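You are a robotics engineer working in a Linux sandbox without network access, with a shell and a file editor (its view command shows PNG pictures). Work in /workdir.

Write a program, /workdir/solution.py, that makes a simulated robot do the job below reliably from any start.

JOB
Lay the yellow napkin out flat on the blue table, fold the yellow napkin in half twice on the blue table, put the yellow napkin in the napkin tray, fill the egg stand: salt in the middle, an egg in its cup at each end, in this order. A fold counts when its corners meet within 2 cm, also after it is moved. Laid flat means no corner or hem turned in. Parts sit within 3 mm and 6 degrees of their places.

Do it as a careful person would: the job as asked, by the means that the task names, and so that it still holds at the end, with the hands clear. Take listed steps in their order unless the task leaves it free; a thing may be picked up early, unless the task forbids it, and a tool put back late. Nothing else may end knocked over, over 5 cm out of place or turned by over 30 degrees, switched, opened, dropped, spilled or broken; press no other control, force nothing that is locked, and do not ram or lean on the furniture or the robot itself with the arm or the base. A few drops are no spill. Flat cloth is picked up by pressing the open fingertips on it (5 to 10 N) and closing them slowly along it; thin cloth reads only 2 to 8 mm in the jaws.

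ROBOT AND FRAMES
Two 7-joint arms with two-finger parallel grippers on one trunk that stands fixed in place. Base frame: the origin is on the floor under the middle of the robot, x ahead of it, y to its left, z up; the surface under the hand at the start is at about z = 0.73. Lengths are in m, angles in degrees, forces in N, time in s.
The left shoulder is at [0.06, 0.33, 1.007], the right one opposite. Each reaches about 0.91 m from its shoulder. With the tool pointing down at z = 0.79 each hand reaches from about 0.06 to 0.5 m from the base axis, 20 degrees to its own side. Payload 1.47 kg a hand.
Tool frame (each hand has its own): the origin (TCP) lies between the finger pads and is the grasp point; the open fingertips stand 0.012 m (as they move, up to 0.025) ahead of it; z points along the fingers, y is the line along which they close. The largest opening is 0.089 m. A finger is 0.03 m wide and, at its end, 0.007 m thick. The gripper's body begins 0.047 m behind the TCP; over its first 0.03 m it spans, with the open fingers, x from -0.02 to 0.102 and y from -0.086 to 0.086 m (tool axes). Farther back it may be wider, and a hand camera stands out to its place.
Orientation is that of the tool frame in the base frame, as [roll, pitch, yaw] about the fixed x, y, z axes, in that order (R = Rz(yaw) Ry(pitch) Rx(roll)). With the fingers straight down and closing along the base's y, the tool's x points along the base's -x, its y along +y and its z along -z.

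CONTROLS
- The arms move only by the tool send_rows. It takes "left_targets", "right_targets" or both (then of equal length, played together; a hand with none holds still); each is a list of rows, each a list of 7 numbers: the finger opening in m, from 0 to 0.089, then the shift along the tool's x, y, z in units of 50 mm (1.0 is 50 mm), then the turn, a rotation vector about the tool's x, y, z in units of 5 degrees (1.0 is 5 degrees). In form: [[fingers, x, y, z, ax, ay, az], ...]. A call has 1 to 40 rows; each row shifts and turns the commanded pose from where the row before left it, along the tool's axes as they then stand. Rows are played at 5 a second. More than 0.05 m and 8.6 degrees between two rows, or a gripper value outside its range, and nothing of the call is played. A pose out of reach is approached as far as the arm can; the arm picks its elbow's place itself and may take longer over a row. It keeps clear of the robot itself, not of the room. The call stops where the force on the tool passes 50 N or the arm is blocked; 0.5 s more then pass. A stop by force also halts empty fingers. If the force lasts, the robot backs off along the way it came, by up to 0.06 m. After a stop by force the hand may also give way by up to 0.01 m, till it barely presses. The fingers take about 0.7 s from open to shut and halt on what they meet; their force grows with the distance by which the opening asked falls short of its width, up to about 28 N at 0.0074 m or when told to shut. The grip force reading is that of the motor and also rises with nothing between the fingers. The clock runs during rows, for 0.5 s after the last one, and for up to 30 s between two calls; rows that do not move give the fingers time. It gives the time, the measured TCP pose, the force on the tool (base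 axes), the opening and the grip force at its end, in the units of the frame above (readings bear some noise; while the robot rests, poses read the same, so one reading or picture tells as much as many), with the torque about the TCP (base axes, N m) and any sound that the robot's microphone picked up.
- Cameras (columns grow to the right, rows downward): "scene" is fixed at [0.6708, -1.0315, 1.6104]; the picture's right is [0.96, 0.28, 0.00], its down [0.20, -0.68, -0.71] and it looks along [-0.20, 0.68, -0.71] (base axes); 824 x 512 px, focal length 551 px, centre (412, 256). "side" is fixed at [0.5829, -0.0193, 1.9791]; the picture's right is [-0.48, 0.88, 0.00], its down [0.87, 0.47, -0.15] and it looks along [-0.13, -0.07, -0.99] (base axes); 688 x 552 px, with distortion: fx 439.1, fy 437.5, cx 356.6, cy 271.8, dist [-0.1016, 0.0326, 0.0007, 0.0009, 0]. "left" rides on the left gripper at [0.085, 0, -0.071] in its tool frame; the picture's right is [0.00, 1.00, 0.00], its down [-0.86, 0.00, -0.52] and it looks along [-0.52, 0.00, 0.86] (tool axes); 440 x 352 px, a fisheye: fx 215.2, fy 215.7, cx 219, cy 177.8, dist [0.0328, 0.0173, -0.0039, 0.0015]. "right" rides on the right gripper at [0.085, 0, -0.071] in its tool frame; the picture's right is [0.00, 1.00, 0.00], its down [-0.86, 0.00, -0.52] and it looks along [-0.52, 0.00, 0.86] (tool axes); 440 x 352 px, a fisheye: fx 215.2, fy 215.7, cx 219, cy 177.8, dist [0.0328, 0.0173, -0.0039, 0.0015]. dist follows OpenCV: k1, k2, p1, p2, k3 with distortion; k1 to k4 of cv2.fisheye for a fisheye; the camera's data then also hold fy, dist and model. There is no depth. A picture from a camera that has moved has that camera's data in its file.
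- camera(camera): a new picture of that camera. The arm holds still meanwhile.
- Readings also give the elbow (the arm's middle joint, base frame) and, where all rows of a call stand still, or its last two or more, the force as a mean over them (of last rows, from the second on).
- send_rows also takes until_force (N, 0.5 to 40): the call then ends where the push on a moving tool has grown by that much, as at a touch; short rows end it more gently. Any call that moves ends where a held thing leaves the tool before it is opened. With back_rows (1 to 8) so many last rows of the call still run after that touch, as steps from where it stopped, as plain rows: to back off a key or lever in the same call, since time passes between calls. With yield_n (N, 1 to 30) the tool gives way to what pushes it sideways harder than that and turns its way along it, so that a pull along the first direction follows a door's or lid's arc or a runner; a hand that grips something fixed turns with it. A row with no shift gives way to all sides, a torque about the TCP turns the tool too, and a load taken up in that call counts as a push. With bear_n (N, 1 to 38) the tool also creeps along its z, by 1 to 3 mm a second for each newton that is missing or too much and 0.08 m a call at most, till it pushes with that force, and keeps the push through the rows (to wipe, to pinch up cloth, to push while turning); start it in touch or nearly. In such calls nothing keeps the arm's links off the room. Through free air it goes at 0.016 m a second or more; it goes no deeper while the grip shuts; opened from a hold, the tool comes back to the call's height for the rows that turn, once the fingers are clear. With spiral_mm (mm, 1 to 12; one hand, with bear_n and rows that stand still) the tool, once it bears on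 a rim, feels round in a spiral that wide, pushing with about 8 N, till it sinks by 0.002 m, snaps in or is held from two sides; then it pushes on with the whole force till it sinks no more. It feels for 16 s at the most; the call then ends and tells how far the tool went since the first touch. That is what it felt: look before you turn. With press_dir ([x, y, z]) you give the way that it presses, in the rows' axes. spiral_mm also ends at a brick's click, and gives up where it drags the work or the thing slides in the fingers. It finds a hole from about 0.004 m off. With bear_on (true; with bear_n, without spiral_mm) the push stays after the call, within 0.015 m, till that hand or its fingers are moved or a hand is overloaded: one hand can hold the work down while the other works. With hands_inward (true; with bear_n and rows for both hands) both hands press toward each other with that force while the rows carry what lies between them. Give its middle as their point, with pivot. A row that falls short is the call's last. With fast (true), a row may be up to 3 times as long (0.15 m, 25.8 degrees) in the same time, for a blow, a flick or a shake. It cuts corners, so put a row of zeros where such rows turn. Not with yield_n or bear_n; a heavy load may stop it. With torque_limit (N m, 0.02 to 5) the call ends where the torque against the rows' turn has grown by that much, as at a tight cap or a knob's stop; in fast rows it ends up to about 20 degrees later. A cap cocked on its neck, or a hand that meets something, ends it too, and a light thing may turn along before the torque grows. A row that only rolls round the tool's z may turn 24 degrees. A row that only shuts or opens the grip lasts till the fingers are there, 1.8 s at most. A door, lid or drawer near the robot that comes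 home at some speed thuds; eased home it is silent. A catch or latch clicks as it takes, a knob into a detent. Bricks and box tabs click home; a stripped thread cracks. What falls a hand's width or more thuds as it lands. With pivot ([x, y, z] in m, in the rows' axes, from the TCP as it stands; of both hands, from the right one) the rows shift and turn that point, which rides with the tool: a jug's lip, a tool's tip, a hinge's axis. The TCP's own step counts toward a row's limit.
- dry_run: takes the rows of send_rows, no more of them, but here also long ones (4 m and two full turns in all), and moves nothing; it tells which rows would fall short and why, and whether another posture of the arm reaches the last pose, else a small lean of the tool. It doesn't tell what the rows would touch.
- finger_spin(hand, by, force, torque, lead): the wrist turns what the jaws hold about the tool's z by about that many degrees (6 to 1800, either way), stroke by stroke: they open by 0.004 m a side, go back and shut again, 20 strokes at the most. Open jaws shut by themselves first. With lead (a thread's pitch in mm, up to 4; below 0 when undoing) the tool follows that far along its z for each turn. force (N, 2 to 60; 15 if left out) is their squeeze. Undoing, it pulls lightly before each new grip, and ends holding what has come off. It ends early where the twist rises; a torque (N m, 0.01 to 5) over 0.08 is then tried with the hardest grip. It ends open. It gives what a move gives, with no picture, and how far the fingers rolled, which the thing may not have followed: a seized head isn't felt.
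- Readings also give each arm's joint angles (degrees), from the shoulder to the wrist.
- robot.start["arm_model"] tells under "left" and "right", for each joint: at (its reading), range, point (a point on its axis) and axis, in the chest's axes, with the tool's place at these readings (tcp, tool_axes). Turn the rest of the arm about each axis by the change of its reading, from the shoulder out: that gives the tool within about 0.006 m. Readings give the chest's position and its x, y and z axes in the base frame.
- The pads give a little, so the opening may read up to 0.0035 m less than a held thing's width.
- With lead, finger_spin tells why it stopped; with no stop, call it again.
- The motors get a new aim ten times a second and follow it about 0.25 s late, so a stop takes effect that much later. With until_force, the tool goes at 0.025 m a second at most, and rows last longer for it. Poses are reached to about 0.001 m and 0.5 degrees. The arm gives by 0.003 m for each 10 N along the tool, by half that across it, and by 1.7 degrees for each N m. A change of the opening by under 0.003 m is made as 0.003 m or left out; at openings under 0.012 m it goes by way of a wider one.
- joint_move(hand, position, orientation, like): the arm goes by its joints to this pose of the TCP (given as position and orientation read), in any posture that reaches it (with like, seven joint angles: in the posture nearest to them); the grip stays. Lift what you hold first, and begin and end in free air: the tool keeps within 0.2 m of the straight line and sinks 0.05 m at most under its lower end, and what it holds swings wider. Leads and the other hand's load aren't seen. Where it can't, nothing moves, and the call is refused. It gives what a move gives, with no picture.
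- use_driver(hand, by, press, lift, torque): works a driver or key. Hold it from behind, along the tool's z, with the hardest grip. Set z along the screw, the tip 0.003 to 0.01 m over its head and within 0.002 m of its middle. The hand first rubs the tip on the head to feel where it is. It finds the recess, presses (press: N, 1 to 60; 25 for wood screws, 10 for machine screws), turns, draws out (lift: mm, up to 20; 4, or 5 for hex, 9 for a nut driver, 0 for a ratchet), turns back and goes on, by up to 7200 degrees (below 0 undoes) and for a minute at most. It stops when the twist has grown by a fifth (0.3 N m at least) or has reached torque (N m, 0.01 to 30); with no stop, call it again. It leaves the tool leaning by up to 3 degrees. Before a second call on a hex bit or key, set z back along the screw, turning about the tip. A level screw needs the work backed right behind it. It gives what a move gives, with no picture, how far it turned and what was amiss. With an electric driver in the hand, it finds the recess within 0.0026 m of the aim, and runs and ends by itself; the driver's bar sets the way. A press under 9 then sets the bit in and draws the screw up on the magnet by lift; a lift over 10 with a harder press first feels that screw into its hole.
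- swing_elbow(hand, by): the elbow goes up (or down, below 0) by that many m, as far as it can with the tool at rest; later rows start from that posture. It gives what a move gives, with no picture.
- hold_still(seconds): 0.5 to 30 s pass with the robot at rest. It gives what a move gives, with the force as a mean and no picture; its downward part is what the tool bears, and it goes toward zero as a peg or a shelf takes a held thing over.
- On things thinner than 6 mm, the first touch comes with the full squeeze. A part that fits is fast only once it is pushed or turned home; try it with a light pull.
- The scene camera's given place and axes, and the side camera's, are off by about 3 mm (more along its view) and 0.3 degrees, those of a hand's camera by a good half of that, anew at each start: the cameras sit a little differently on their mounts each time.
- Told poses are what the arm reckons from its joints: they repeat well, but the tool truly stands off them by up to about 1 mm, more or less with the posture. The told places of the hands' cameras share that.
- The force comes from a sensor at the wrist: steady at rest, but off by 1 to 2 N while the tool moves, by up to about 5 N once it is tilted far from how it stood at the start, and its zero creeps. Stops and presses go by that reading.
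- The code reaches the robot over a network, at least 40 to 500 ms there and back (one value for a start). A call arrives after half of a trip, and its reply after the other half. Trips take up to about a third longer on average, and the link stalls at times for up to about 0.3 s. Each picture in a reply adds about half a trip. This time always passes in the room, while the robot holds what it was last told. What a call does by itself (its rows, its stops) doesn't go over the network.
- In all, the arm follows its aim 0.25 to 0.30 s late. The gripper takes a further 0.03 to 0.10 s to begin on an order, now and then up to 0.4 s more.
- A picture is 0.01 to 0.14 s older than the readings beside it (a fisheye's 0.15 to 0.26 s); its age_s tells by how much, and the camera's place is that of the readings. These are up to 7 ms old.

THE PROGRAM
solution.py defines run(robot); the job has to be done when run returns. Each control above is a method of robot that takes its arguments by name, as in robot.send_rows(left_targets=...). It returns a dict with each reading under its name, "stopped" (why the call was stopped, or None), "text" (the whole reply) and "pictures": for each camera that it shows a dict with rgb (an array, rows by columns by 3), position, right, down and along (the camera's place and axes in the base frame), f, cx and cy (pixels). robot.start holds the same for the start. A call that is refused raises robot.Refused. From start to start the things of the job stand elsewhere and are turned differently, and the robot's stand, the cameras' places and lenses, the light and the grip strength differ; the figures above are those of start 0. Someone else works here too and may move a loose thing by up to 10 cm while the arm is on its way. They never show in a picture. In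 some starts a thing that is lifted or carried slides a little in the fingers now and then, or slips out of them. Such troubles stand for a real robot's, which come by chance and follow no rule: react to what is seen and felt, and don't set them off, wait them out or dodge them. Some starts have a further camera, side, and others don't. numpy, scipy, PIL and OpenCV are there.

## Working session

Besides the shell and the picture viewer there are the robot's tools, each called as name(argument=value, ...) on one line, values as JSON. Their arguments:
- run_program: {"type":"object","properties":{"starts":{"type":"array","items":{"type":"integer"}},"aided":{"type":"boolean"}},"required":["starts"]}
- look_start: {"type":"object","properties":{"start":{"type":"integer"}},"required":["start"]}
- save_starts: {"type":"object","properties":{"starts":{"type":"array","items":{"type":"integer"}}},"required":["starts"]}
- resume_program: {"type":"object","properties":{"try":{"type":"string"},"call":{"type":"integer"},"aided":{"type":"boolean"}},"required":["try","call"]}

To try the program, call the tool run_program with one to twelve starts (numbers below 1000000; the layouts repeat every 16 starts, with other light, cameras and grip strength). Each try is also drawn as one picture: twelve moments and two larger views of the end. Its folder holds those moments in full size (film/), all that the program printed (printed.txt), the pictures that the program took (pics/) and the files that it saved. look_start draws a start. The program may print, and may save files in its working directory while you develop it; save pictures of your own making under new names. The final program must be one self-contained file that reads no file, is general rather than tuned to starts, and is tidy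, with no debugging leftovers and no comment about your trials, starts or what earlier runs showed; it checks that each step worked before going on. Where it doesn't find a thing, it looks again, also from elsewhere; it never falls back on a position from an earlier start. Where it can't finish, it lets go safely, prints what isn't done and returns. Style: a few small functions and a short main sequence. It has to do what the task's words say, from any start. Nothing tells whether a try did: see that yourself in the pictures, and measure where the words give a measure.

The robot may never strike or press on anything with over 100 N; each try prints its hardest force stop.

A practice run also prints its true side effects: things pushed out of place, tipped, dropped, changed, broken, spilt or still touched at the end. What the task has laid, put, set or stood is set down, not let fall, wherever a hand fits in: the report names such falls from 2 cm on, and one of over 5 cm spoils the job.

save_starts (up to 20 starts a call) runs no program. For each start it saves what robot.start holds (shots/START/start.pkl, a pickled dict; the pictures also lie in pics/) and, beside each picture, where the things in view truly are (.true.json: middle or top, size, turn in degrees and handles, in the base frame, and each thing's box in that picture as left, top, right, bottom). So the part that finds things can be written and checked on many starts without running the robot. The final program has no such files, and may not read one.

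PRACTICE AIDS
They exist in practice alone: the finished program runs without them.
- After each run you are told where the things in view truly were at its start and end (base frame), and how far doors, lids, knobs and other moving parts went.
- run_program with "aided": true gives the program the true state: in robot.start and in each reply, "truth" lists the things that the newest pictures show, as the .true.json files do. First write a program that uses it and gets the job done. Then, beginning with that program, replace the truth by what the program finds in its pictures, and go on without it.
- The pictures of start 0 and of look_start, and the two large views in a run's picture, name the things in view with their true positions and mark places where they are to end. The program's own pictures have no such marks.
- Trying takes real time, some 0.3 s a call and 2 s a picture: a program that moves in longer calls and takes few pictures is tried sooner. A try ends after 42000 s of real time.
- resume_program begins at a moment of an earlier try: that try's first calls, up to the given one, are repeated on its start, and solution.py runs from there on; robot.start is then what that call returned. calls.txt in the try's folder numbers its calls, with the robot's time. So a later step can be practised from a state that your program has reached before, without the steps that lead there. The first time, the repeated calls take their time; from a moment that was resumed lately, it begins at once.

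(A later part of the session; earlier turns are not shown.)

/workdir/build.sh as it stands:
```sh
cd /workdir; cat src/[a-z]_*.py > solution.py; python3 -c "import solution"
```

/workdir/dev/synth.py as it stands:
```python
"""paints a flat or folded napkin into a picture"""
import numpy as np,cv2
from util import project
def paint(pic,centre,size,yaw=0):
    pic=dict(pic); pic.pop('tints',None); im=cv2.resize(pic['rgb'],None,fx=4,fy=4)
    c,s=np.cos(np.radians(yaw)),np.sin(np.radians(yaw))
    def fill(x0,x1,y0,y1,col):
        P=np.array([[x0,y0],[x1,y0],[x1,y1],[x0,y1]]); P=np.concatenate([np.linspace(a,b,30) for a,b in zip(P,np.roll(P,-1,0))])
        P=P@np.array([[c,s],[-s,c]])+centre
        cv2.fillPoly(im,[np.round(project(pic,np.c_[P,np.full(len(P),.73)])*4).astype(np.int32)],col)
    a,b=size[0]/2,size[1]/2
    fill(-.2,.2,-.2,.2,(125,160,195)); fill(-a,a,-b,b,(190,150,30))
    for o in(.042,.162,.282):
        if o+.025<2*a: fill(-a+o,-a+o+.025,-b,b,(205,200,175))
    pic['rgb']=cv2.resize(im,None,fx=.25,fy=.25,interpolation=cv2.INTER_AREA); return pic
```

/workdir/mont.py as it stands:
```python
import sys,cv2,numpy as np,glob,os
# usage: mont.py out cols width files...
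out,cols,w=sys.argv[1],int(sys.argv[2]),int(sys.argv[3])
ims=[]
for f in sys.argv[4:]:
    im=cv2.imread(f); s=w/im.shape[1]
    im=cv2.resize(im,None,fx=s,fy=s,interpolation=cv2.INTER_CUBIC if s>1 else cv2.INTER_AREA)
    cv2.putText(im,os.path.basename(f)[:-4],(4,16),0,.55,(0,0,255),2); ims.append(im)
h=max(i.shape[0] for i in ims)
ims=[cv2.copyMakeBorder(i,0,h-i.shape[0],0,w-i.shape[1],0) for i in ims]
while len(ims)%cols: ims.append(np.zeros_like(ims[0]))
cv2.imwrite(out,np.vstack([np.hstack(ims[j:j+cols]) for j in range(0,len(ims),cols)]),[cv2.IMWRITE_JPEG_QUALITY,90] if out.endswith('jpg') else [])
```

View /workdir/v/m.png

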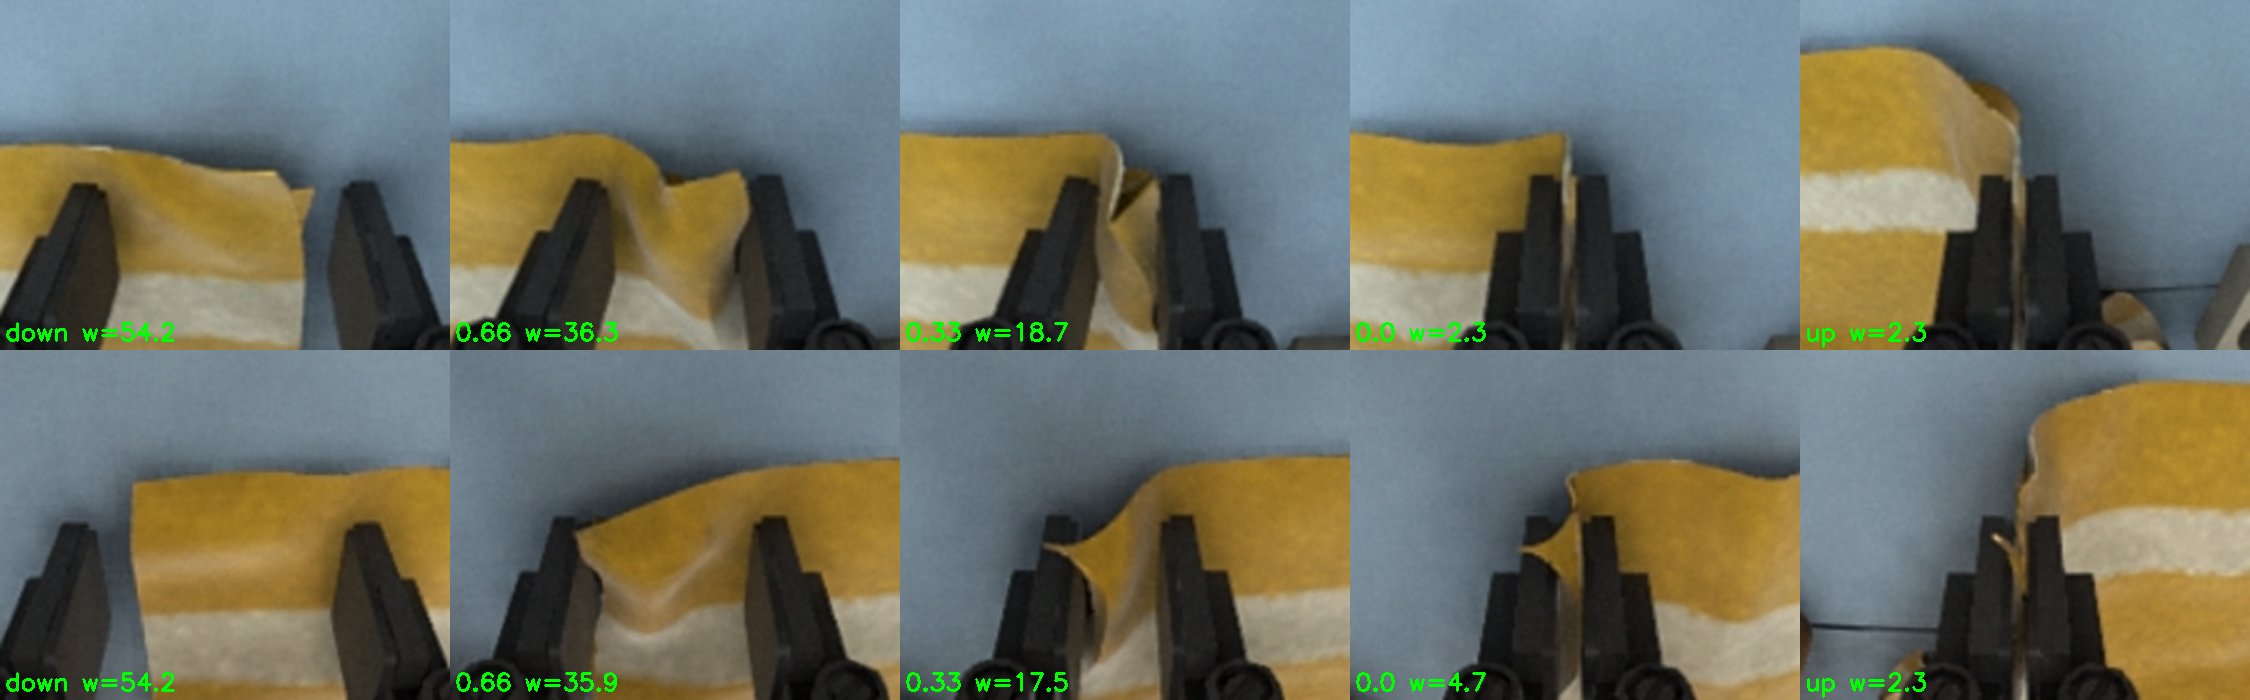

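```bash
cd /workdir && sh build.sh && cat dev/folds.py && for s in 48 49 50 52 53 55 57 58; do python3 dev/folds.py runs/037_start$s | grep -v "corners\|hung\|look \|laid\|pinch\|lifted" | cut -c1-150; done
```

```text
"""Compact fold log: python3 dev/folds.py runs/NNN_startK ..."""
import sys, re, ast
import numpy as np
for d in sys.argv[1:]:
    print('==', d)
    on = False
    for l in open(d + '/log.txt'):
        w = l.split()
        if len(w) < 2: continue
        t, tag = w[0], w[1]
        if tag == 'PATCH': print(l.strip()[:170])
        if tag == 'FLAT': on = True
        if tag in ('STOP',) and 'as much as was asked' not in l or tag in ('SHORT', 'LOST') or 'Failed' in l or 'Error' in l: print(l.strip()[:200])
        if not on: continue
        if tag == 'TRUTH':
            c = np.array(ast.literal_eval(re.search(r'own=(\[\[.*?\]\])', l).group(1)))
            print(t, w[2], w[4], ' '.join('(%d,%d,%d)' % tuple(np.round((p - (0, 0, .73)) * 1000)) for p in c))
        elif tag in ('corners', 'aim', 'tips', 'SLIDE', 'STOW', 'HALF', 'QUARTER', 'IN', 'FLAT', 'REDO', 'UNFOLD', 'NUDGE', 'FIX'):
            print(re.sub(r'-?0\.\d+', lambda m: '%d' % round(float(m.group()) * 1000), l.strip())[:120])
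        elif tag == 'FOLD':
            print(t, 'FOLD', l.split('}')[-1].strip())
        elif tag == 'pinch':
            print(t, 'pinch', re.sub(r'-?0\.\d+', lambda m: '%.1f' % (float(m.group()) * 1000), l.split(')]')[1].strip()))
        elif tag == 'view':
            print(re.sub(r'\.0\b', '', l.split('own')[0].strip()))
== runs/037_start48
4.0 PATCH [0.459, -0.19] 0 front 0.274 tray [0.4308, -0.5378] 5.788 {'height': 0.018, 'lean': 0, 'inset': 0.015, 'bite': 0.034}
213.7 FLAT
217.0 FOLD inset 0.015 out 0.040 lane [0.274, -0.19] 0 span 0.293
217.0 before 463 (624,-360,3) (620,-27,13) (302,-27,11) (301,-353,10)
236.2 aim [333, -185] -537 19
240 tips [[334, -38, 748], [332, -332, 749]] [2, 8]
244.4 released 334 (312,-356,2) (310,-25,1) (314,-22,17) (316,-347,9)
246.8 view 21 0.515 [0.166, 0.341, 0.167, 0.335] [2, 3, 5, 1]
246.8 HALF True
246.8 SLIDE -85 [75, -4]
261.6 slid 335 (292,-124,2) (622,-90,1) (626,-95,14) (302,-127,9)
264.8 view 22 0.518 [0.166, 0.34, 0.168, 0.338] [3, 3, 4, 1]
268.1 FOLD inset 0.015 out 0.040 lane [0.274, -0.19] 0 span 0.130
268.1 before 335 (292,-124,2) (622,-90,1) (626,-95,14) (302,-127,9)
287.5 aim [334, -193] -2.601 20
291.4 tips [[337, -128, 748], [331, -258, 748]] [3, 4]
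295.8 released 22 (308,-112,14) (319,-107,8) (323,-107,1) (308,-115,15)
298.2 view 27 0.249 [0.17, 0.163, 0.152, 0.173] [6, 0, 1, 1]
298.2 QUARTER True
303.2 STOW tray [432, -537] 6.055 turn -81.465 final 5818
326.0 tips [[379, -602, 744]] [4]
330.0 stowed 30 (509,-462,18) (518,-476,18) (524,-480,9) (502,-462,19)
336.9 view 30 0.203 [0.173, 0.129, 0.19, 0.119] [3, 1, 15, 5]
339.4 view 31 0.264 [0.156, 0.159, 0.177, 0.192] [5, 3, 6, 18]
339.4 IN TRAY -21
== runs/037_start49
3.4 PATCH [0.549, -0.14] 0 front 0.364 tray [0.5616, -0.4981] 14.821 {'height': 0.018, 'lean': 0, 'inset': 0.009, 'bite': 0.046}
48.6 SHORT {'right': [-0.002, -0.038, -0.0]} ['right hand out of reach, approached as far as the arm can: row 8 (row 8: the arm is stretched; short by
61.0 SHORT {'left': [-0.01, -0.001, -0.022], 'right': [-0.005, -0.001, -0.015]} ['left hand out of reach, approached as far as the arm can: row 2 (row
87.4 SHORT {'left': [-0.009, 0.001, -0.022], 'right': [-0.007, -0.003, -0.018]} ['left hand out of reach, approached as far as the arm can: row 2 (row
188.7 FLAT
190.9 FOLD inset 0.009 out 0.040 lane [0.364, -0.14] 0 span 0.310
190.9 before 466 (719,26,14) (405,18,14) (393,-307,5) (720,-308,13)
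207.2 aim [439, -145] 4.124 19
209.3 tips [[428, 10, 748], [450, -301, 748]] [2, 2]
213.2 released 336 (399,18,1) (415,15,17) (424,-306,14) (432,-316,1)
214.9 view 23 0.484 [0.342, 0.151, 0.338, 0.16] [6, 5, 6, 4]
214.9 HALF True
214.9 SLIDE -85 [72, 0]
228.3 slid 329 (704,-18,1) (705,-35,16) (393,-86,13) (384,-95,1)
231.6 view 24 0.483 [0.153, 0.34, 0.16, 0.335] [3, 8, 6, 3]
233.9 FOLD inset 0.009 out 0.040 lane [0.364, -0.14] 0 span 0.138
233.9 before 329 (704,-18,1) (705,-35,16) (393,-86,13) (384,-95,1)
25500 aim [450, -138] 2.107 32
252.6 tips [[447, -70, 748], [452, -207, 748]] [2, 3]
255.7 released 17 (418,-59,11) (424,-64,1) (422,-54,12) (416,-70,10)
257.6 view 29 0.250 [0.163, 0.156, 0.162, 0.175] [7, 1, 1, 1]
257.6 QUARTER True
263.3 STOW tray [560, -499] 14.756 turn -74.633 final 48.590
282.9 tips [[517, -573, 743]] [4]
285.9 stowed 40 (631,-428,25) (643,-431,7) (622,-427,12) (606,-416,12)
287.8 view 32 0.192 [0.106, 0.17, 0.133, 0.189] [14, 3, 3, 16]
289.5 view 33 0.268 [0.173, 0.168, 0.166, 0.188] [10, 14, 2, 15]
289.5 IN TRAY -18
453.6 end 40 (631,-428,25) (643,-431,7) (622,-427,12) (606,-416,12)
== runs/037_start50
4.2 PATCH [0.505, -0.067] 0 front 0.320 tray [0.6038, -0.3857] -0.532 {'height': 0.005, 'lean': 40, 'inset': 0.009, 'bite': 0.046}
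257.6 FLAT
261.6 FOLD inset 0.022 out 0.040 lane [0.32, -0.067] 0 span 0.284
261.6 before 464 (668,-227,6) (340,-208,1) (347,108,1) (671,100,1)
283.6 aim [360, -70] 1.236 11
288.9 tips [[358, 72, 736], [363, -213, 736]] [2, 2]
294.2 released 323 (356,-232,1) (351,-222,1) (315,87,5) (318,89,4)
297.1 view 23 0.482 [0.33, 0.152, 0.342, 0.163] [10, 6, 6, 6]
297.1 HALF True
297.1 SLIDE -85 [109, -5]
313.1 slid 325 (341,-35,1) (351,-28,1) (656,40,3) (658,38,2)
316.5 view 24 0.478 [0.156, 0.34, 0.157, 0.33] [9, 5, 5, 2]
320.5 FOLD inset 0.009 out 0.040 lane [0.32, -0.067] 0 span 0.136
320.5 before 325 (341,-35,1) (351,-28,1) (656,40,3) (658,38,2)
344.2 aim [387, -42] -4.665 24
349.4 tips [[393, 26, 735], [381, -110, 736]] [2, 2]
355.6 released 28 (392,27,5) (384,30,6) (372,41,7) (366,16,2)
358.4 view 29 0.267 [0.172, 0.178, 0.152, 0.184] [15, 5, 3, 2]
358.4 QUARTER True
364.0 STOW tray [604, -388] -397 turn 1.975 final 4883
39300 tips [[663, -448, 743]] [2]
395.0 stowed 29 (554,-317,10) (537,-306,7) (540,-296,10) (535,-324,7)
402.7 view 32 0.241 [0.181, 0.157, 0.163, 0.151] [9, 4, 6, 8]
405.9 view 33 0.287 [0.171, 0.182, 0.176, 0.191] [14, 17, 6, 12]
405.9 IN TRAY -18
== runs/037_start52
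3.7 PATCH [0.599, -0.104] 0 front 0.414 tray [0.7139, -0.4231] 14.097 {'height': 0.018, 'lean': 40, 'inset': 0.015, 'bite': 0.034}
177.0 FLAT
179.4 FOLD inset 0.015 out 0.040 lane [0.414, -0.104] 0 span 0.299
179.4 before 463 (466,-277,1) (795,-267,15) (785,59,10) (458,50,1)
196.8 aim [486, -102] -1.064 19
199.4 tips [[489, 48, 748], [483, -252, 748]] [2, 2]
202.9 released 328 (462,-264,9) (462,-266,1) (470,62,1) (472,62,5)
208.7 view 21 0.511 [0.161, 0.346, 0.167, 0.335] [0, 4, 7, 6]
208.7 HALF True
208.7 SLIDE -85 [62, -5]
221.8 slid 323 (434,-37,8) (431,-37,1) (748,16,1) (750,14,2)
224.4 view 22 0.505 [0.16, 0.345, 0.164, 0.333] [4, 5, 9, 4]
227.2 FOLD inset 0.015 out 0.040 lane [0.414, -0.104] 0 span 0.119
227.2 before 323 (434,-37,8) (431,-37,1) (748,16,1) (750,14,2)
245.2 aim [484, -86] -5.567 20
247.8 tips [[489, -27, 748], [478, -145, 748]] [3, 10]
251.2 released 19 (465,-11,10) (475,-12,2) (474,-9,1) (482,-3,7)
253.2 view 27 0.265 [0.17, 0.171, 0.164, 0.17] [2, 3, 0, 5]
253.2 QUARTER True
257.8 STOW tray [718, -423] 14.143 turn -37.940 final 74.841
277.2 tips [[675, -496, 744]] [5]
280.6 stowed 17 (723,-301,21) (725,-304,12) (728,-303,13) (738,-305,13)
282.8 view 30 0.260 [0.137, 0.168, 0.201, 0.194] [16, 6, 24, 1]
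284.7 view 31 0.284 [0.174, 0.178, 0.173, 0.18] [2, 12, 3, 6]
284.7 IN TRAY 17
493.0     fill_stand(arms, table)     ~~~~~~~~~~^^^^^^^^^^^^^   File "solution.py", line 864, in fill_stand     raise Failed(f'the {kind} is not in it
== runs/037_start53
3.1 PATCH [0.489, -0.042] -12 front 0.274 tray [0.4492, -0.3653] 62.747 {'height': 0.018, 'lean': 0, 'inset': 0.009, 'bite': 0.046}
197.6 FLAT
200.1 FOLD inset 0.009 out 0.040 lane [0.274, -0.027] 0 span 0.313
200.1 before 469 (308,-182,6) (633,-243,9) (700,76,8) (376,142,1)
217.4 aim [334, -26] 264 19
219.8 tips [[334, 130, 748], [335, -183, 749]] [2, 2]
223.1 released 332 (315,-193,7) (318,-192,1) (314,139,3) (308,128,18)
225.1 view 22 0.512 [0.337, 0.161, 0.342, 0.167] [0, 1, 2, 4]
225.1 HALF True
225.1 SLIDE -85 [98, -18]
239.0 slid 329 (313,17,7) (314,14,1) (640,51,1) (629,57,9)
242.4 view 23 0.503 [0.162, 0.338, 0.165, 0.334] [3, 2, 4, 5]
244.9 FOLD inset 0.009 out 0.040 lane [0.274, -0.042] 0 span 0.133
244.9 before 329 (313,17,7) (314,14,1) (640,51,1) (629,57,9)
261.8 aim [356, -34] -6.187 32
264.2 tips [[363, 33, 748], [349, -100, 749]] [2, 3]
267.5 released 48 (330,51,12) (350,33,3) (314,17,5) (341,56,1)
269.5 view 28 0.274 [0.162, 0.181, 0.172, 0.182] [3, 7, 0, 14]
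269.5 QUARTER True
273.5 STOW tray [451, -365] 62.770 turn -25.480 final 4435
293.6 tips [[477, -446, 743]] [5]
296.8 stowed 44 (474,-250,23) (465,-259,9) (444,-259,9) (482,-252,29)
299 view 31 0.269 [0.188, 0.127, 0.19, 0.25] [55, 0, 7, 17]
301 view 32 0.300 [0.172, 0.178, 0.177, 0.199] [7, 11, 2, 14]
301.0 IN TRAY 13
465.0 end 44 (474,-250,23) (465,-259,9) (444,-259,9) (482,-252,29)
== runs/037_start55
4.5 PATCH [0.551, -0.124] 0 front 0.366 tray [0.6793, -0.4821] 62.943 {'height': 0.018, 'lean': 0, 'inset': 0.009, 'bite': 0.046}
311.2 FLAT
311.2 SLIDE -3.174 [10, 21]
324.1 slid 468 (402,-290,1) (725,-283,11) (732,42,2) (405,27,8)
327.1 view 24 1.011 [0.337, 0.326, 0.333, 0.332] [12, 6, 5, 1]
331.8 FOLD inset 0.009 out 0.040 lane [0.366, -0.124] 0 span 0.312
331.8 before 468 (402,-290,1) (725,-283,11) (732,42,2) (405,27,8)
353.5 aim [426, -118] -527 19
359.1 tips [[428, 38, 748], [425, -274, 748]] [2, 8]
365.1 released 328 (407,-280,1) (409,-277,1) (400,48,1) (407,37,5)
371.8 view 29 0.511 [0.334, 0.163, 0.34, 0.166] [3, 3, 3, 3]
371.8 HALF True
371.8 SLIDE -85 [77, -8]
388.3 slid 325 (391,-63,1) (394,-65,1) (714,-24,1) (703,-33,6)
395.5 view 30 0.508 [0.164, 0.339, 0.165, 0.332] [3, 3, 5, 3]
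399.8 FOLD inset 0.009 out 0.040 lane [0.366, -0.124] 0 span 0.136
399.8 before 325 (391,-63,1) (394,-65,1) (714,-24,1) (703,-33,6)
421.9 aim [436, -122] -1.862 32
427.4 tips [[438, -54, 748], [434, -190, 748]] [2, 10]
433.0 released 40 (418,-41,2) (429,-52,2) (407,-52,1) (438,-28,8)
435.9 view 35 0.264 [0.157, 0.175, 0.167, 0.183] [3, 7, 0, 14]
435.9 QUARTER True
442.7 STOW tray [680, -485] 62.119 turn -21.219 final 46.336
467.8 tips [[706, -566, 743]] [3]
472.9 stowed 42 (663,-393,7) (665,-396,8) (656,-390,7) (697,-385,14)
476.1 view 38 0.218 [0.13, 0.175, 0.24, 0.186] [3, 0, 66, 28]
479.5 view 39 0.286 [0.174, 0.171, 0.17, 0.206] [13, 8, 5, 21]
479.5 IN TRAY -14
== runs/037_start57
4.0 PATCH [0.505, -0.062] 0 front 0.320 tray [0.574, -0.3654] 0.949 {'height': 0.005, 'lean': 0, 'inset': 0.015, 'bite': 0.046}
125.2 STOP stopped in row 5 (right hand): the force on the tool passed its limit at 50 N (the readings are from after the stop)
163.3 FLAT
166.6 FOLD inset 0.015 out 0.040 lane [0.32, -0.057] 4 span 0.296
166.6 before 460 (347,75,4) (389,-247,3) (702,-217,22) (663,91,12)
186.2 aim [392, -58] 4.540 11
19300 tips [[380, 89, 735], [404, -206, 735]] [2, 2]
194.7 released 327 (372,103,2) (397,-219,2) (383,-224,1) (364,102,1)
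197.1 view 18 0.511 [0.335, 0.165, 0.341, 0.166] [7, 1, 4, 4]
197.1 HALF True
197.1 SLIDE -85 [63, -10]
211.6 slid 329 (664,35,2) (347,-23,2) (338,-11,1) (662,43,1)
217.4 view 19 0.507 [0.166, 0.338, 0.166, 0.335] [4, 3, 5, 8]
220.7 FOLD inset 0.015 out 0.040 lane [0.32, -0.062] 0 span 0.124
220.7 before 329 (664,35,2) (347,-23,2) (338,-11,1) (662,43,1)
257.4 aim [379, -62] 0 24
261.5 tips [[379, 0, 736], [379, -124, 735]] [9, 3]
265.9 released 21 (369,-1,1) (359,-5,8) (367,13,1) (363,0,2)
268.3 view 28 0.223 [0.159, 0.145, 0.153, 0.169] [8, 1, 3, 2]
268.3 QUARTER False
274.5 STOW tray [575, -366] 836 turn -394 final 44.599
297.3 tips [[636, -426, 743]] [3]
301.3 stowed 24 (501,-339,7) (490,-344,12) (481,-326,8) (498,-335,8)
307.8 view 31 0.213 [0.163, 0.145, 0.151, 0.238] [65, 1, 11, 2]
310.6 view 32 0.261 [0.174, 0.177, 0.15, 0.178] [4, 5, 5, 6]
31600 IN TRAY 1
467.1 end 24 (501,-339,7) (490,-344,12) (481,-326,8) (498,-335,8)
== runs/037_start58
3.9 PATCH [0.551, -0.18] 0 front 0.366 tray [0.6293, -0.5059] 85.485 {'height': 0.005, 'lean': 0, 'inset': 0.009, 'bite': 0.034}
84.7 SHORT {'left': [0.342, 0.004, -0.238], 'right': [0.223, 0.042, -0.23]} ['left hand out of reach, approached as far as the arm can: row 2 (row 2: 
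88.3 SHORT {'left': [0.336, -0.05, -0.229], 'right': [0.207, 0.096, -0.213]} ['left hand out of reach, approached as far as the arm can: row 2 (row 2:
89.3 SHORT {'left': [-0.04, -0.012, 0.087], 'right': [-0.187, 0.039, 0.121]} ['left hand out of reach, approached as far as the arm can: row 1 (row 1:
91.2 SHORT {'left': [-0.044, -0.01, 0.077], 'right': [-0.169, 0.029, 0.102]} ['left hand out of reach, approached as far as the arm can: row 1 (row 1:
93.2 SHORT {'left': [-0.074, -0.011, -0.034], 'right': [-0.188, 0.028, -0.014]} ['left hand out of reach, approached as far as the arm can: row 2 (row
94.7 SHORT {'left': [0.288, -0.208, -0.217], 'right': [0.014, -0.058, -0.206]} ['left hand out of reach, approached as far as the arm can: row 1 (row 
168.1 FLAT
171.4 FOLD inset 0.009 out 0.040 lane [0.366, -0.18] 0 span 0.307
171.4 before 467 (731,-28,1) (399,-32,5) (400,-357,1) (727,-346,14)
177.4 STOP stopped in row 4 (right hand): the force on the tool passed its limit at 50 N (the readings are from after the stop)
185.2 view 16 1.008 [0.332, 0.325, 0.332, 0.339] [6, 2, 8, 0]
188.4 FOLD inset 0.009 out 0.040 lane [0.366, -0.18] 0 span 0.307
188.4 before 462 (727,-30,4) (399,-35,10) (401,-357,2) (719,-350,14)
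208.0 aim [416, -177] -527 11
211.9 tips [[416, -23, 735], [414, -330, 735]] [2, 2]
216.3 released 327 (403,-12,7) (398,-24,17) (403,-338,5) (404,-339,1)
218.7 view 21 0.486 [0.336, 0.152, 0.343, 0.164] [5, 2, 8, 3]
218.7 HALF True
218.7 SLIDE -85 [87, -6]
233.5 slid 317 (692,-61,9) (682,-60,15) (384,-128,4) (383,-131,1)
236.5 view 22 0.480 [0.155, 0.343, 0.163, 0.326] [2, 11, 5, 5]
236.5 SLIDE -12.423 [10, -14]
247.6 slid 329 (722,-108,8) (712,-104,15) (395,-120,4) (393,-124,1)
250.2 view 23 0.485 [0.151, 0.337, 0.165, 0.337] [1, 2, 4, 8]
253.5 FOLD inset 0.009 out 0.040 lane [0.366, -0.18] 0 span 0.131
253.5 before 329 (722,-108,8) (712,-104,15) (395,-120,4) (393,-124,1)
289.9 aim [413, -180] 0 12
293.8 tips [[412, -115, 736], [412, -246, 736]] [2, 2]
298.1 released 61 (415,-95,1) (430,-65,1) (390,-108,17) (401,-112,1)
300.5 view 32 0.308 [0.18, 0.188, 0.179, 0.199] [6, 5, 1, 30]
30500 QUARTER False
307.2 STOW tray [629, -507] 85.275 turn -8.768 final 39.619
330 tips [[683, -572, 742]] [2]
334.0 stowed 71 (611,-396,10) (633,-388,34) (578,-401,11) (573,-415,7)
336.8 view 35 0.286 [0.186, 0.17, 0.179, 0.187] [12, 2, 19, 12]
339.5 view 36 0.330 [0.178, 0.23, 0.183, 0.202] [6, 12, 31, 23]
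339.5 IN TRAY 14
```

```bash
cd /workdir && python3 mont.py v/m.jpg 4 450 runs/037_start48/nap_31.png runs/037_start49/nap_33.png runs/037_start50/nap_33.png runs/037_start52/nap_31.png runs/037_start53/nap_32.png runs/037_start55/nap_39.png runs/037_start57/nap_32.png runs/037_start58/nap_36.png; cat dev/t_flow.py; cat dev/fake.py | head -120
```

```text
"""napkin flow offline on painted rectangles, for layouts given as args"""
import sys,os,time,glob,traceback
sys.path[:0]=['/workdir','/workdir/dev']
os.makedirs('/tmp/fk',exist_ok=True); os.chdir('/tmp/fk')
import numpy as np,cv2
from fake import Fake
from util import load
from synth import paint
import solution as S, t_room
S.peek=S.shot=S.truth=S.mark=S.note=lambda *a:0
S.calibrate=S.clear_patch=lambda *a:0
lay,slide,fold,stow=S.lay,S.slide,S.fold,S.stow
for i in map(int,sys.argv[1:]):
    os.system('rm -f /tmp/fk/*'); S.ARMS.clear()
    robot=Fake(i,[]); tab=t_room.table(i); patch=S.choose_patch(tab)
    tab.things=[t for t in tab.things if t.kind in S.BLOCKS or S.gap(patch.corners,t.xy)>.06]; tab.survey=lambda *a:0
    N=dict(c=patch.centre.copy(),size=[.31,.33],yaw=patch.yaw,mode='')
    def picture(self,hand):
        base=dict(robot.start['pictures'][hand]); A=self.axes(hand)
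        base.update(position=self.position(hand)+A@[.085,0,-.071],right=A@[0,1,0],down=A@[-.856,0,-.517],along=A@[-.517,0,.856],rgb=np.full((352,440,3),(125,160,195),np.uint8))
        base['hue']=S.table_hue(base); p=paint(base,N['c'],N['size'],N['yaw']); self.state['pictures']={hand:p}; return p
    S.Arms.picture=picture
    def mylay(arms,legs):
        lay(arms,legs)
        if N['mode']=='': N.update(size=[.33,.33],c=patch.centre.copy())
        if N['mode']=='stow': N.update(c=tab.one('tray').xy,yaw=tab.one('tray').yaw)
    def myslide(arms,table,o,way,centre,spins):
        s=slide(arms,table,o,way,centre,spins); N.update(c=centre.copy(),yaw=N['yaw']+s)
        N['c'][0]+=max(0,table.front+.02-S.box(N['c'],N['size'],N['yaw'])[:,0].min()); return s
    doubling=getattr(S,'_d',S.doubling); S._d=doubling
    def mydoubling(bar,edge,yaw,out):
        end,legs=doubling(bar,edge,yaw,out); N['next']=dict(c=end+.0825*S.heading(yaw),size=[.165,.33 if bar.span>.2 else .165],yaw=yaw); return end,legs
    S.doubling=mydoubling
    nc=getattr(S,'_n',S.near_corners); S._n=nc
    def mync(arms,e,w,width):
        if arms.width('left')<.01: N.update(N['next'])
        return nc(arms,e,w,width)
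    S.near_corners=mync
    S.fold=lambda *a:(N.update(mode='fold'),fold(*a))[1]
    S.stow=lambda *a:(N.update(mode='stow'),stow(*a))[1]
    S.lay,S.slide=mylay,myslide
    T=S.Table; S.Table=lambda arms:tab
    t=time.time(); S.run(robot); S.Table=T
    print('== layout',i,round(time.time()-t,1),'s',flush=True)
    os.system("grep -E '%s' log.txt | cut -c1-%d"%(os.environ.get('G','BAR|FOLD|SLIDE|STOW|File|HALF|QUARTER|TRAY'),int(os.environ.get('W',200))))
"""kinematic stand-in for syntax checks; napkin views come from a list of pictures"""
import numpy as np,pickle,sys
from scipy.spatial.transform import Rotation as R
from util import truth,load
class Fake:
    class Refused(Exception): pass
    def __init__(s,i,pics=None):
        s.start=pickle.load(open(f'/workdir/shots/{i}/start.pkl','rb')); s.start['truth']=truth(i); s.r=dict(s.start); s.pics=pics or []
    def play(s,k,r):
        n=0; f=3 if k.get('fast') else 1
        for h in('left','right'):
            rows=k.get(h+'_targets')
            if not rows: continue
            assert len(rows)<=40; n=len(rows)
            p=np.array(r[h+'_position']); A=R.from_euler('xyz',r[h+'_orientation'],degrees=True)
            for w in rows:
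                assert np.linalg.norm(w[1:4])<=f*1.0001 and np.linalg.norm(w[4:])*5<=f*8.6 and 0<=w[0]<=.089,w
                p=p+A.apply(np.array(w[1:4])*.05); A=A*R.from_rotvec(np.array(w[4:])*5,degrees=True)
            r[h+'_position']=p.tolist(); r[h+'_orientation']=A.as_euler('xyz',degrees=True).tolist(); r[h+'_width']=max(.002,w[0])
        r['time']+=.2*n+.6
    def send_rows(s,**k):
        s.play(k,s.r); return dict(s.r)
    def joint_move(s,**k): return dict(s.r)
    def dry_run(s,**k):
        s.play(dict(k,fast=True),dict(s.r)); return dict(text='every row is in reach')
    def camera(s,camera):
        s.r['time']+=.4
        napkin=camera=='right' and s.pics and abs(s.r['right_position'][2]-1.079)<.003
        r=dict(s.r); r['pictures']={camera:s.pics.pop(0) if napkin else dict(s.start['pictures'][camera])}; return r
```

View /workdir/v/m.jpg

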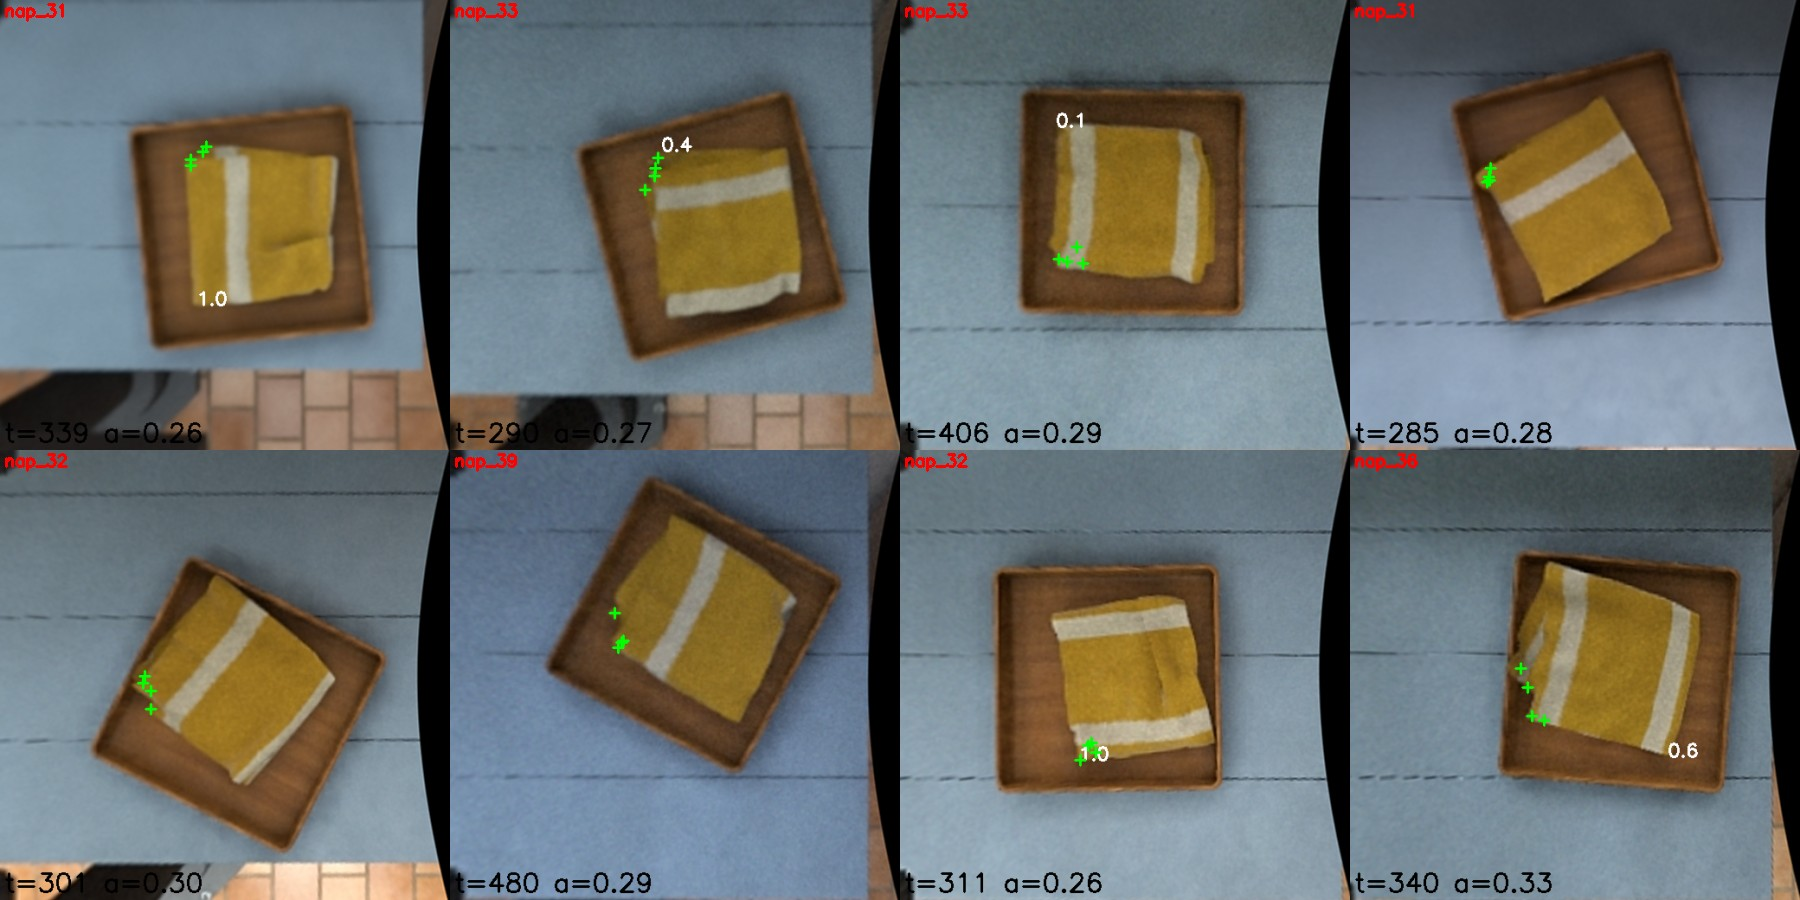

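```bash
cd /workdir && grep -n "seen\|still\|Failed\|File\|rim\|lens" runs/037_start63/log.txt | cut -c1-200 | head -20; ls runs/037_start63 runs/037_start63/pics | head -60; grep -n "corners\|view\|Failed\|FLAT\|FOLD" runs/037_start62/log.txt | cut -c1-220 | tail -22; cat dev/t_room.py | head -30
```

```text
2:   8.0 rim salt 0 0.870 [1.5065, -0.3615]
3:  11.9 rim salt 0 0.847 [-2.4325, 2.1651]
4:  11.9 lens [-1.0826, 1.2163, 0.0]
5:  15.0 seen 1 cup [0.5963, 0.0288] 0.730  0 0.886 err [1.3, -0.2]
6:  18.9 still 0.746 [-0.6279, 2.9106]
10:  41.1 seen 2 salt [0.3588, -0.0768] 0.730 lying 90 0.439 err [-92.2, -20.8]
11:  51.5 seen 3 salt [0.3596, -0.1002] 0.730 lying 275 0.401 err [-91.4, -44.2]
12:  61.6 seen 4 salt [0.3597, -0.0995] 0.730 lying 276 0.407 err [-91.3, -43.5]
13:  71.9 seen 5 salt [0.3499, -0.1072] 0.730 lying -1 0.409 err [-101.1, -51.2]
14:  82.0 seen 6 salt [0.3597, -0.1031] 0.730 lying 275 0.396 err [-91.3, -47.1]
15:  92.1 seen 7 salt [0.3592, -0.1037] 0.730 lying 275 0.396 err [-91.8, -47.7]
16: 102.1 seen 8 salt [0.3594, -0.1025] 0.730 lying 275 0.407 err [-91.6, -46.5]
17: 112.1 seen 9 salt [0.3592, -0.1034] 0.730 lying 274 0.392 err [-91.8, -47.4]
18: 122.1 seen 10 salt [0.3595, -0.1] 0.730 lying 275 0.400 err [-91.5, -44.0]
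19: 127.9     clear_patch(arms, table, patch)     ~~~~~~~~~~~^^^^^^^^^^^^^^^^^^^^   File "solution.py", line 793, in clear_patch     raise Failed('the table is not clear for the napkin') <run_path>.Fa
runs/037_start63:
calls.txt
film
film.png
log.txt
pics
printed.txt
solution.py
thing_01.png
thing_02.png
thing_03.png
thing_04.png
thing_05.png
thing_06.png
thing_07.png
thing_08.png
thing_09.png
thing_10.png

runs/037_start63/pics:
000_left.json
000_left.png
000_right.json
000_right.png
000_scene.json
000_scene.png
000_side.json
000_side.png
002_left.json
002_left.png
004_left.json
004_left.png
005_right.json
005_right.png
008_left.json
008_left.png
010_left.json
010_left.png
013_left.json
013_left.png
015_left.json
015_left.png
026_left.json
026_left.png
029_left.json
029_left.png
031_left.json
031_left.png
034_left.json
034_left.png
036_left.json
036_left.png
039_left.json
039_left.png
041_left.json
041_left.png
044_left.json
044_left.png
046_left.json
046_left.png
15:  50.8 view 3 0.247 [0.131, 0.164, 0.291, 0.141] [8.0, 2.0, 53.0, 16.0] own=[[0.679, -0.026, 0.731], [0.649, -0.123, 0.732], [0.597, -0.094, 0.731], [0.6, 0.095, 0.736]] top=0.793 open=0.23
20:  58.6 view 4 0.248 [0.132, 0.165, 0.293, 0.142] [6.0, 2.0, 54.0, 17.0] own=[[0.679, -0.026, 0.731], [0.649, -0.123, 0.732], [0.597, -0.094, 0.731], [0.6, 0.095, 0.736]] top=0.793 open=0.23
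29:  89.0 view 7 0.374 [0.28, 0.258, 0.192, 0.319] [1.0, 93.0, 1.0, 55.0] own=[[0.578, -0.146, 0.731], [0.7, -0.234, 0.736], [0.735, -0.139, 0.734], [0.732, 0.082, 0.733]] top=0.775 open=0.35
34: 104.8 view 9 0.368 [0.252, 0.208, 0.211, 0.338] [7.0, 59.0, 1.0, 69.0] own=[[0.578, -0.146, 0.731], [0.704, -0.208, 0.761], [0.734, -0.139, 0.735], [0.724, 0.072, 0.731]] top=0.775 open=0.34
43: 135.7 view 12 0.866 [0.293, 0.317, 0.287, 0.338] [9.0, 3.0, 11.0, 6.0] own=[[0.691, -0.192, 0.736], [0.436, -0.162, 0.731], [0.492, 0.165, 0.731], [0.73, 0.085, 0.739]] top=0.756 open=0.83
51: 161.0 view 15 0.995 [0.335, 0.333, 0.327, 0.331] [15.0, 8.0, 11.0, 2.0] own=[[0.715, -0.207, 0.733], [0.398, -0.195, 0.731], [0.404, 0.13, 0.736], [0.705, 0.103, 0.746]] top=0.746 open=0.94
59: 189.2 view 18 1.015 [0.342, 0.334, 0.327, 0.334] [14.0, 9.0, 1.0, 12.0] own=[[0.394, -0.192, 0.731], [0.721, -0.192, 0.743], [0.711, 0.135, 0.731], [0.405, 0.124, 0.739]] top=0.751 open=0.96
64: 207.1 view 20 1.007 [0.324, 0.334, 0.334, 0.342] [9.0, 2.0, 8.0, 13.0] own=[[0.4, -0.195, 0.731], [0.714, -0.191, 0.743], [0.716, 0.136, 0.731], [0.405, 0.12, 0.739]] top=0.751 open=0.95
67: 207.1 FLAT
68: 209.6 corners [0.4068, 0.1218] [0.3999, -0.197] expected [[0.3915, 0.141], [0.3969, -0.201]]
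69: 211.7 view 21 1.011 [0.343, 0.324, 0.334, 0.335] [13.0, 8.0, 2.0, 7.0] own=[[0.4, -0.195, 0.731], [0.714, -0.191, 0.743], [0.716, 0.136, 0.731], [0.405, 0.12, 0.739]] top=0.751 open=0.95
72: 214.1 corners [0.4061, 0.1217] [0.4001, -0.1968] expected [[0.3918, 0.1435], [0.3971, -0.1999]]
73: 216.2 view 22 1.006 [0.324, 0.332, 0.332, 0.343] [9.0, 2.0, 6.0, 13.0] own=[[0.4, -0.195, 0.731], [0.714, -0.191, 0.743], [0.716, 0.136, 0.731], [0.405, 0.12, 0.739]] top=0.751 open=0.95
76: 218.7 corners [0.4066, 0.1216] [0.4, -0.1971] expected [[0.3918, 0.1419], [0.3961, -0.2012]]
77: 220.8 view 23 1.008 [0.324, 0.333, 0.334, 0.342] [8.0, 2.0, 7.0, 13.0] own=[[0.4, -0.195, 0.731], [0.714, -0.191, 0.743], [0.716, 0.136, 0.731], [0.405, 0.12, 0.739]] top=0.751 open=0.95
80: 223.3 corners [0.4071, 0.1226] [0.4, -0.1978] expected [[0.3919, 0.1419], [0.396, -0.1998]]
81: 225.4 view 24 1.010 [0.324, 0.335, 0.334, 0.342] [8.0, 2.0, 8.0, 13.0] own=[[0.4, -0.195, 0.731], [0.714, -0.191, 0.743], [0.716, 0.136, 0.731], [0.405, 0.12, 0.739]] top=0.751 open=0.95
import sys
sys.path[:0]=['/workdir','/workdir/dev']
import numpy as np,cv2,solution as S
from util import truth,centre,sheet
KIND={'egg cup':'cup','boiled egg':'egg','salt shaker':'salt','pulp egg holder':'holder','napkin tray':'tray'}
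def table(i):
    xt,yt=centre(i); t=S.Table.__new__(S.Table); t.front,t.left=xt-.281,yt+.51; T=truth(i)
    t.things=[S.Thing('stand',(xt+.014,yt+.335),90)]+[S.Thing(KIND[o['name']],o['centre'][:2],o.get('yaw',0)) for o in T if o['name'] in KIND and 'centre' in o]
    if not t.all('tray'):
        o=[o for o in T if o['name']=='tray'][0]; t.things.append(S.Thing('tray',o['top'][:2],o['yaw']))
    return t
if __name__=='__main__':
    ims=[]
    for i in range(16):
        t=table(i); p=S.choose_patch(t); blocks=[b for b in t.things if b.kind in S.BLOCKS]
        def room(a,l):
            pts=np.array([p.point(a*(.165-k),l*.165) for k in(0,.03)])
            for d in np.arange(0,.1,.001):
                if min(b.gap(pts+l*d*p.left).min() for b in blocks)<0: break
            return int(d*1000)
        print(i,'front %.2f'%t.front,np.round(p.centre,3),p.yaw,'NL FL NR FR',[room(a,l) for l in(1,-1) for a in(-1,1)],'min',{b.kind:int(1000*b.gap(S.resample(p.corners)).min()) for b in blocks})
        im=np.full((240,420,3),255,np.uint8); px=lambda q:np.round(np.c_[(t.left-q[:,1])*400+6,(t.front+.57-q[:,0])*400+4]).astype(np.int32)
        cv2.polylines(im,[px(S.box(t.spot(.281,.51),(.562,1.02),0))],True,(0,0,0)); cv2.polylines(im,[px(p.corners)],True,(200,160,0),2)
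        for b in t.things: cv2.polylines(im,[px(S.box(b.xy,S.BLOCKS[b.kind],b.yaw) if b.kind in S.BLOCKS else b.xy+S.RADIUS[b.kind]*S.CIRCLE)],True,(0,0,200))
        cv2.putText(im,f'{i} f={t.front:.2f}',(10,22),0,.5,(0,0,0)); ims.append(im)
    sheet(ims,4,'/workdir/v/m.jpg')
```

```bash
cd /workdir && python3 mont.py v/m.jpg 4 450 runs/037_start63/thing_02.png runs/037_start63/pics/031_left.png runs/037_start62/nap_15.png runs/037_start62/nap_21.png; cat dev/util.py | head -50
```

```text
import json,cv2,numpy as np,glob,pickle
def load(f):
    d=json.load(open(f[:-4]+'.json'))
    d={k:(np.array(v) if isinstance(v,list) else v) for k,v in d.items()}
    d['rgb']=cv2.imread(f)[:,:,::-1].copy()
    if f.endswith(('left.png','right.png')):
        import os,sys; sys.path.insert(0,'/workdir'); import solution
        first=sorted(glob.glob(os.path.dirname(f)+'/*_'+f.split('_')[-1]))[:2][-1]
        d['hue']=solution.table_hue(dict(rgb=cv2.imread(first)[:,:,::-1]))
    return d
def truth(i):
    out={}
    for f in glob.glob(f'/workdir/shots/{i}/pics/*.true.json'):
        for o in json.load(open(f))['things']:
            out[(o['name'],tuple(o.get('centre',o.get('top'))))]=o
    return list(out.values())
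def sheet(ims,cols,path):
    h=max(i.shape[0] for i in ims); w=max(i.shape[1] for i in ims)
    ims=[cv2.copyMakeBorder(i,0,h-i.shape[0]+2,0,w-i.shape[1]+2,0) for i in ims]
    while len(ims)%cols: ims.append(np.zeros_like(ims[0]))
    cv2.imwrite(path,np.vstack([np.hstack(ims[j:j+cols]) for j in range(0,len(ims),cols)])[:,:,::-1])
def project(pic,pts):
    v=np.asarray(pts,float)-pic['position']
    x,y,z=v@pic['right'],v@pic['down'],v@pic['along']
    r=np.maximum(np.hypot(x,y),1e-9)
    k=pic.get('dist',[0]*5)
    if pic.get('model')=='fisheye':
        t=np.arctan2(r,z); s=t*np.polyval([k[3],k[2],k[1],k[0],1],t*t)/r
    else:
        z=np.maximum(z,1e-6); s=np.polyval([k[1],k[0],1],(r/z)**2)/z
    return np.stack([pic['cx']+pic['f']*s*x,pic['cy']+pic.get('fy',pic['f'])*s*y],-1)
def overhead(pic,x0,x1,y0,y1,z=.73,res=.001):
    X,Y=np.meshgrid(np.arange(x1,x0,-res),np.arange(y1,y0,-res),indexing='ij')
    uv=project(pic,np.stack([X,Y,np.full_like(X,z)],-1)).astype(np.float32)
    return cv2.remap(pic['rgb'],uv[...,0]-.5,uv[...,1]-.5,cv2.INTER_CUBIC)
def centre(i):
    T=truth(i)
    for o in T:
        if o['name']=='blue table': return o['top'][0],o['top'][1]
    o=[o for o in T if o['name']=='egg stand'][0]['centre']; return o[0]-.014,o[1]-.335
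```

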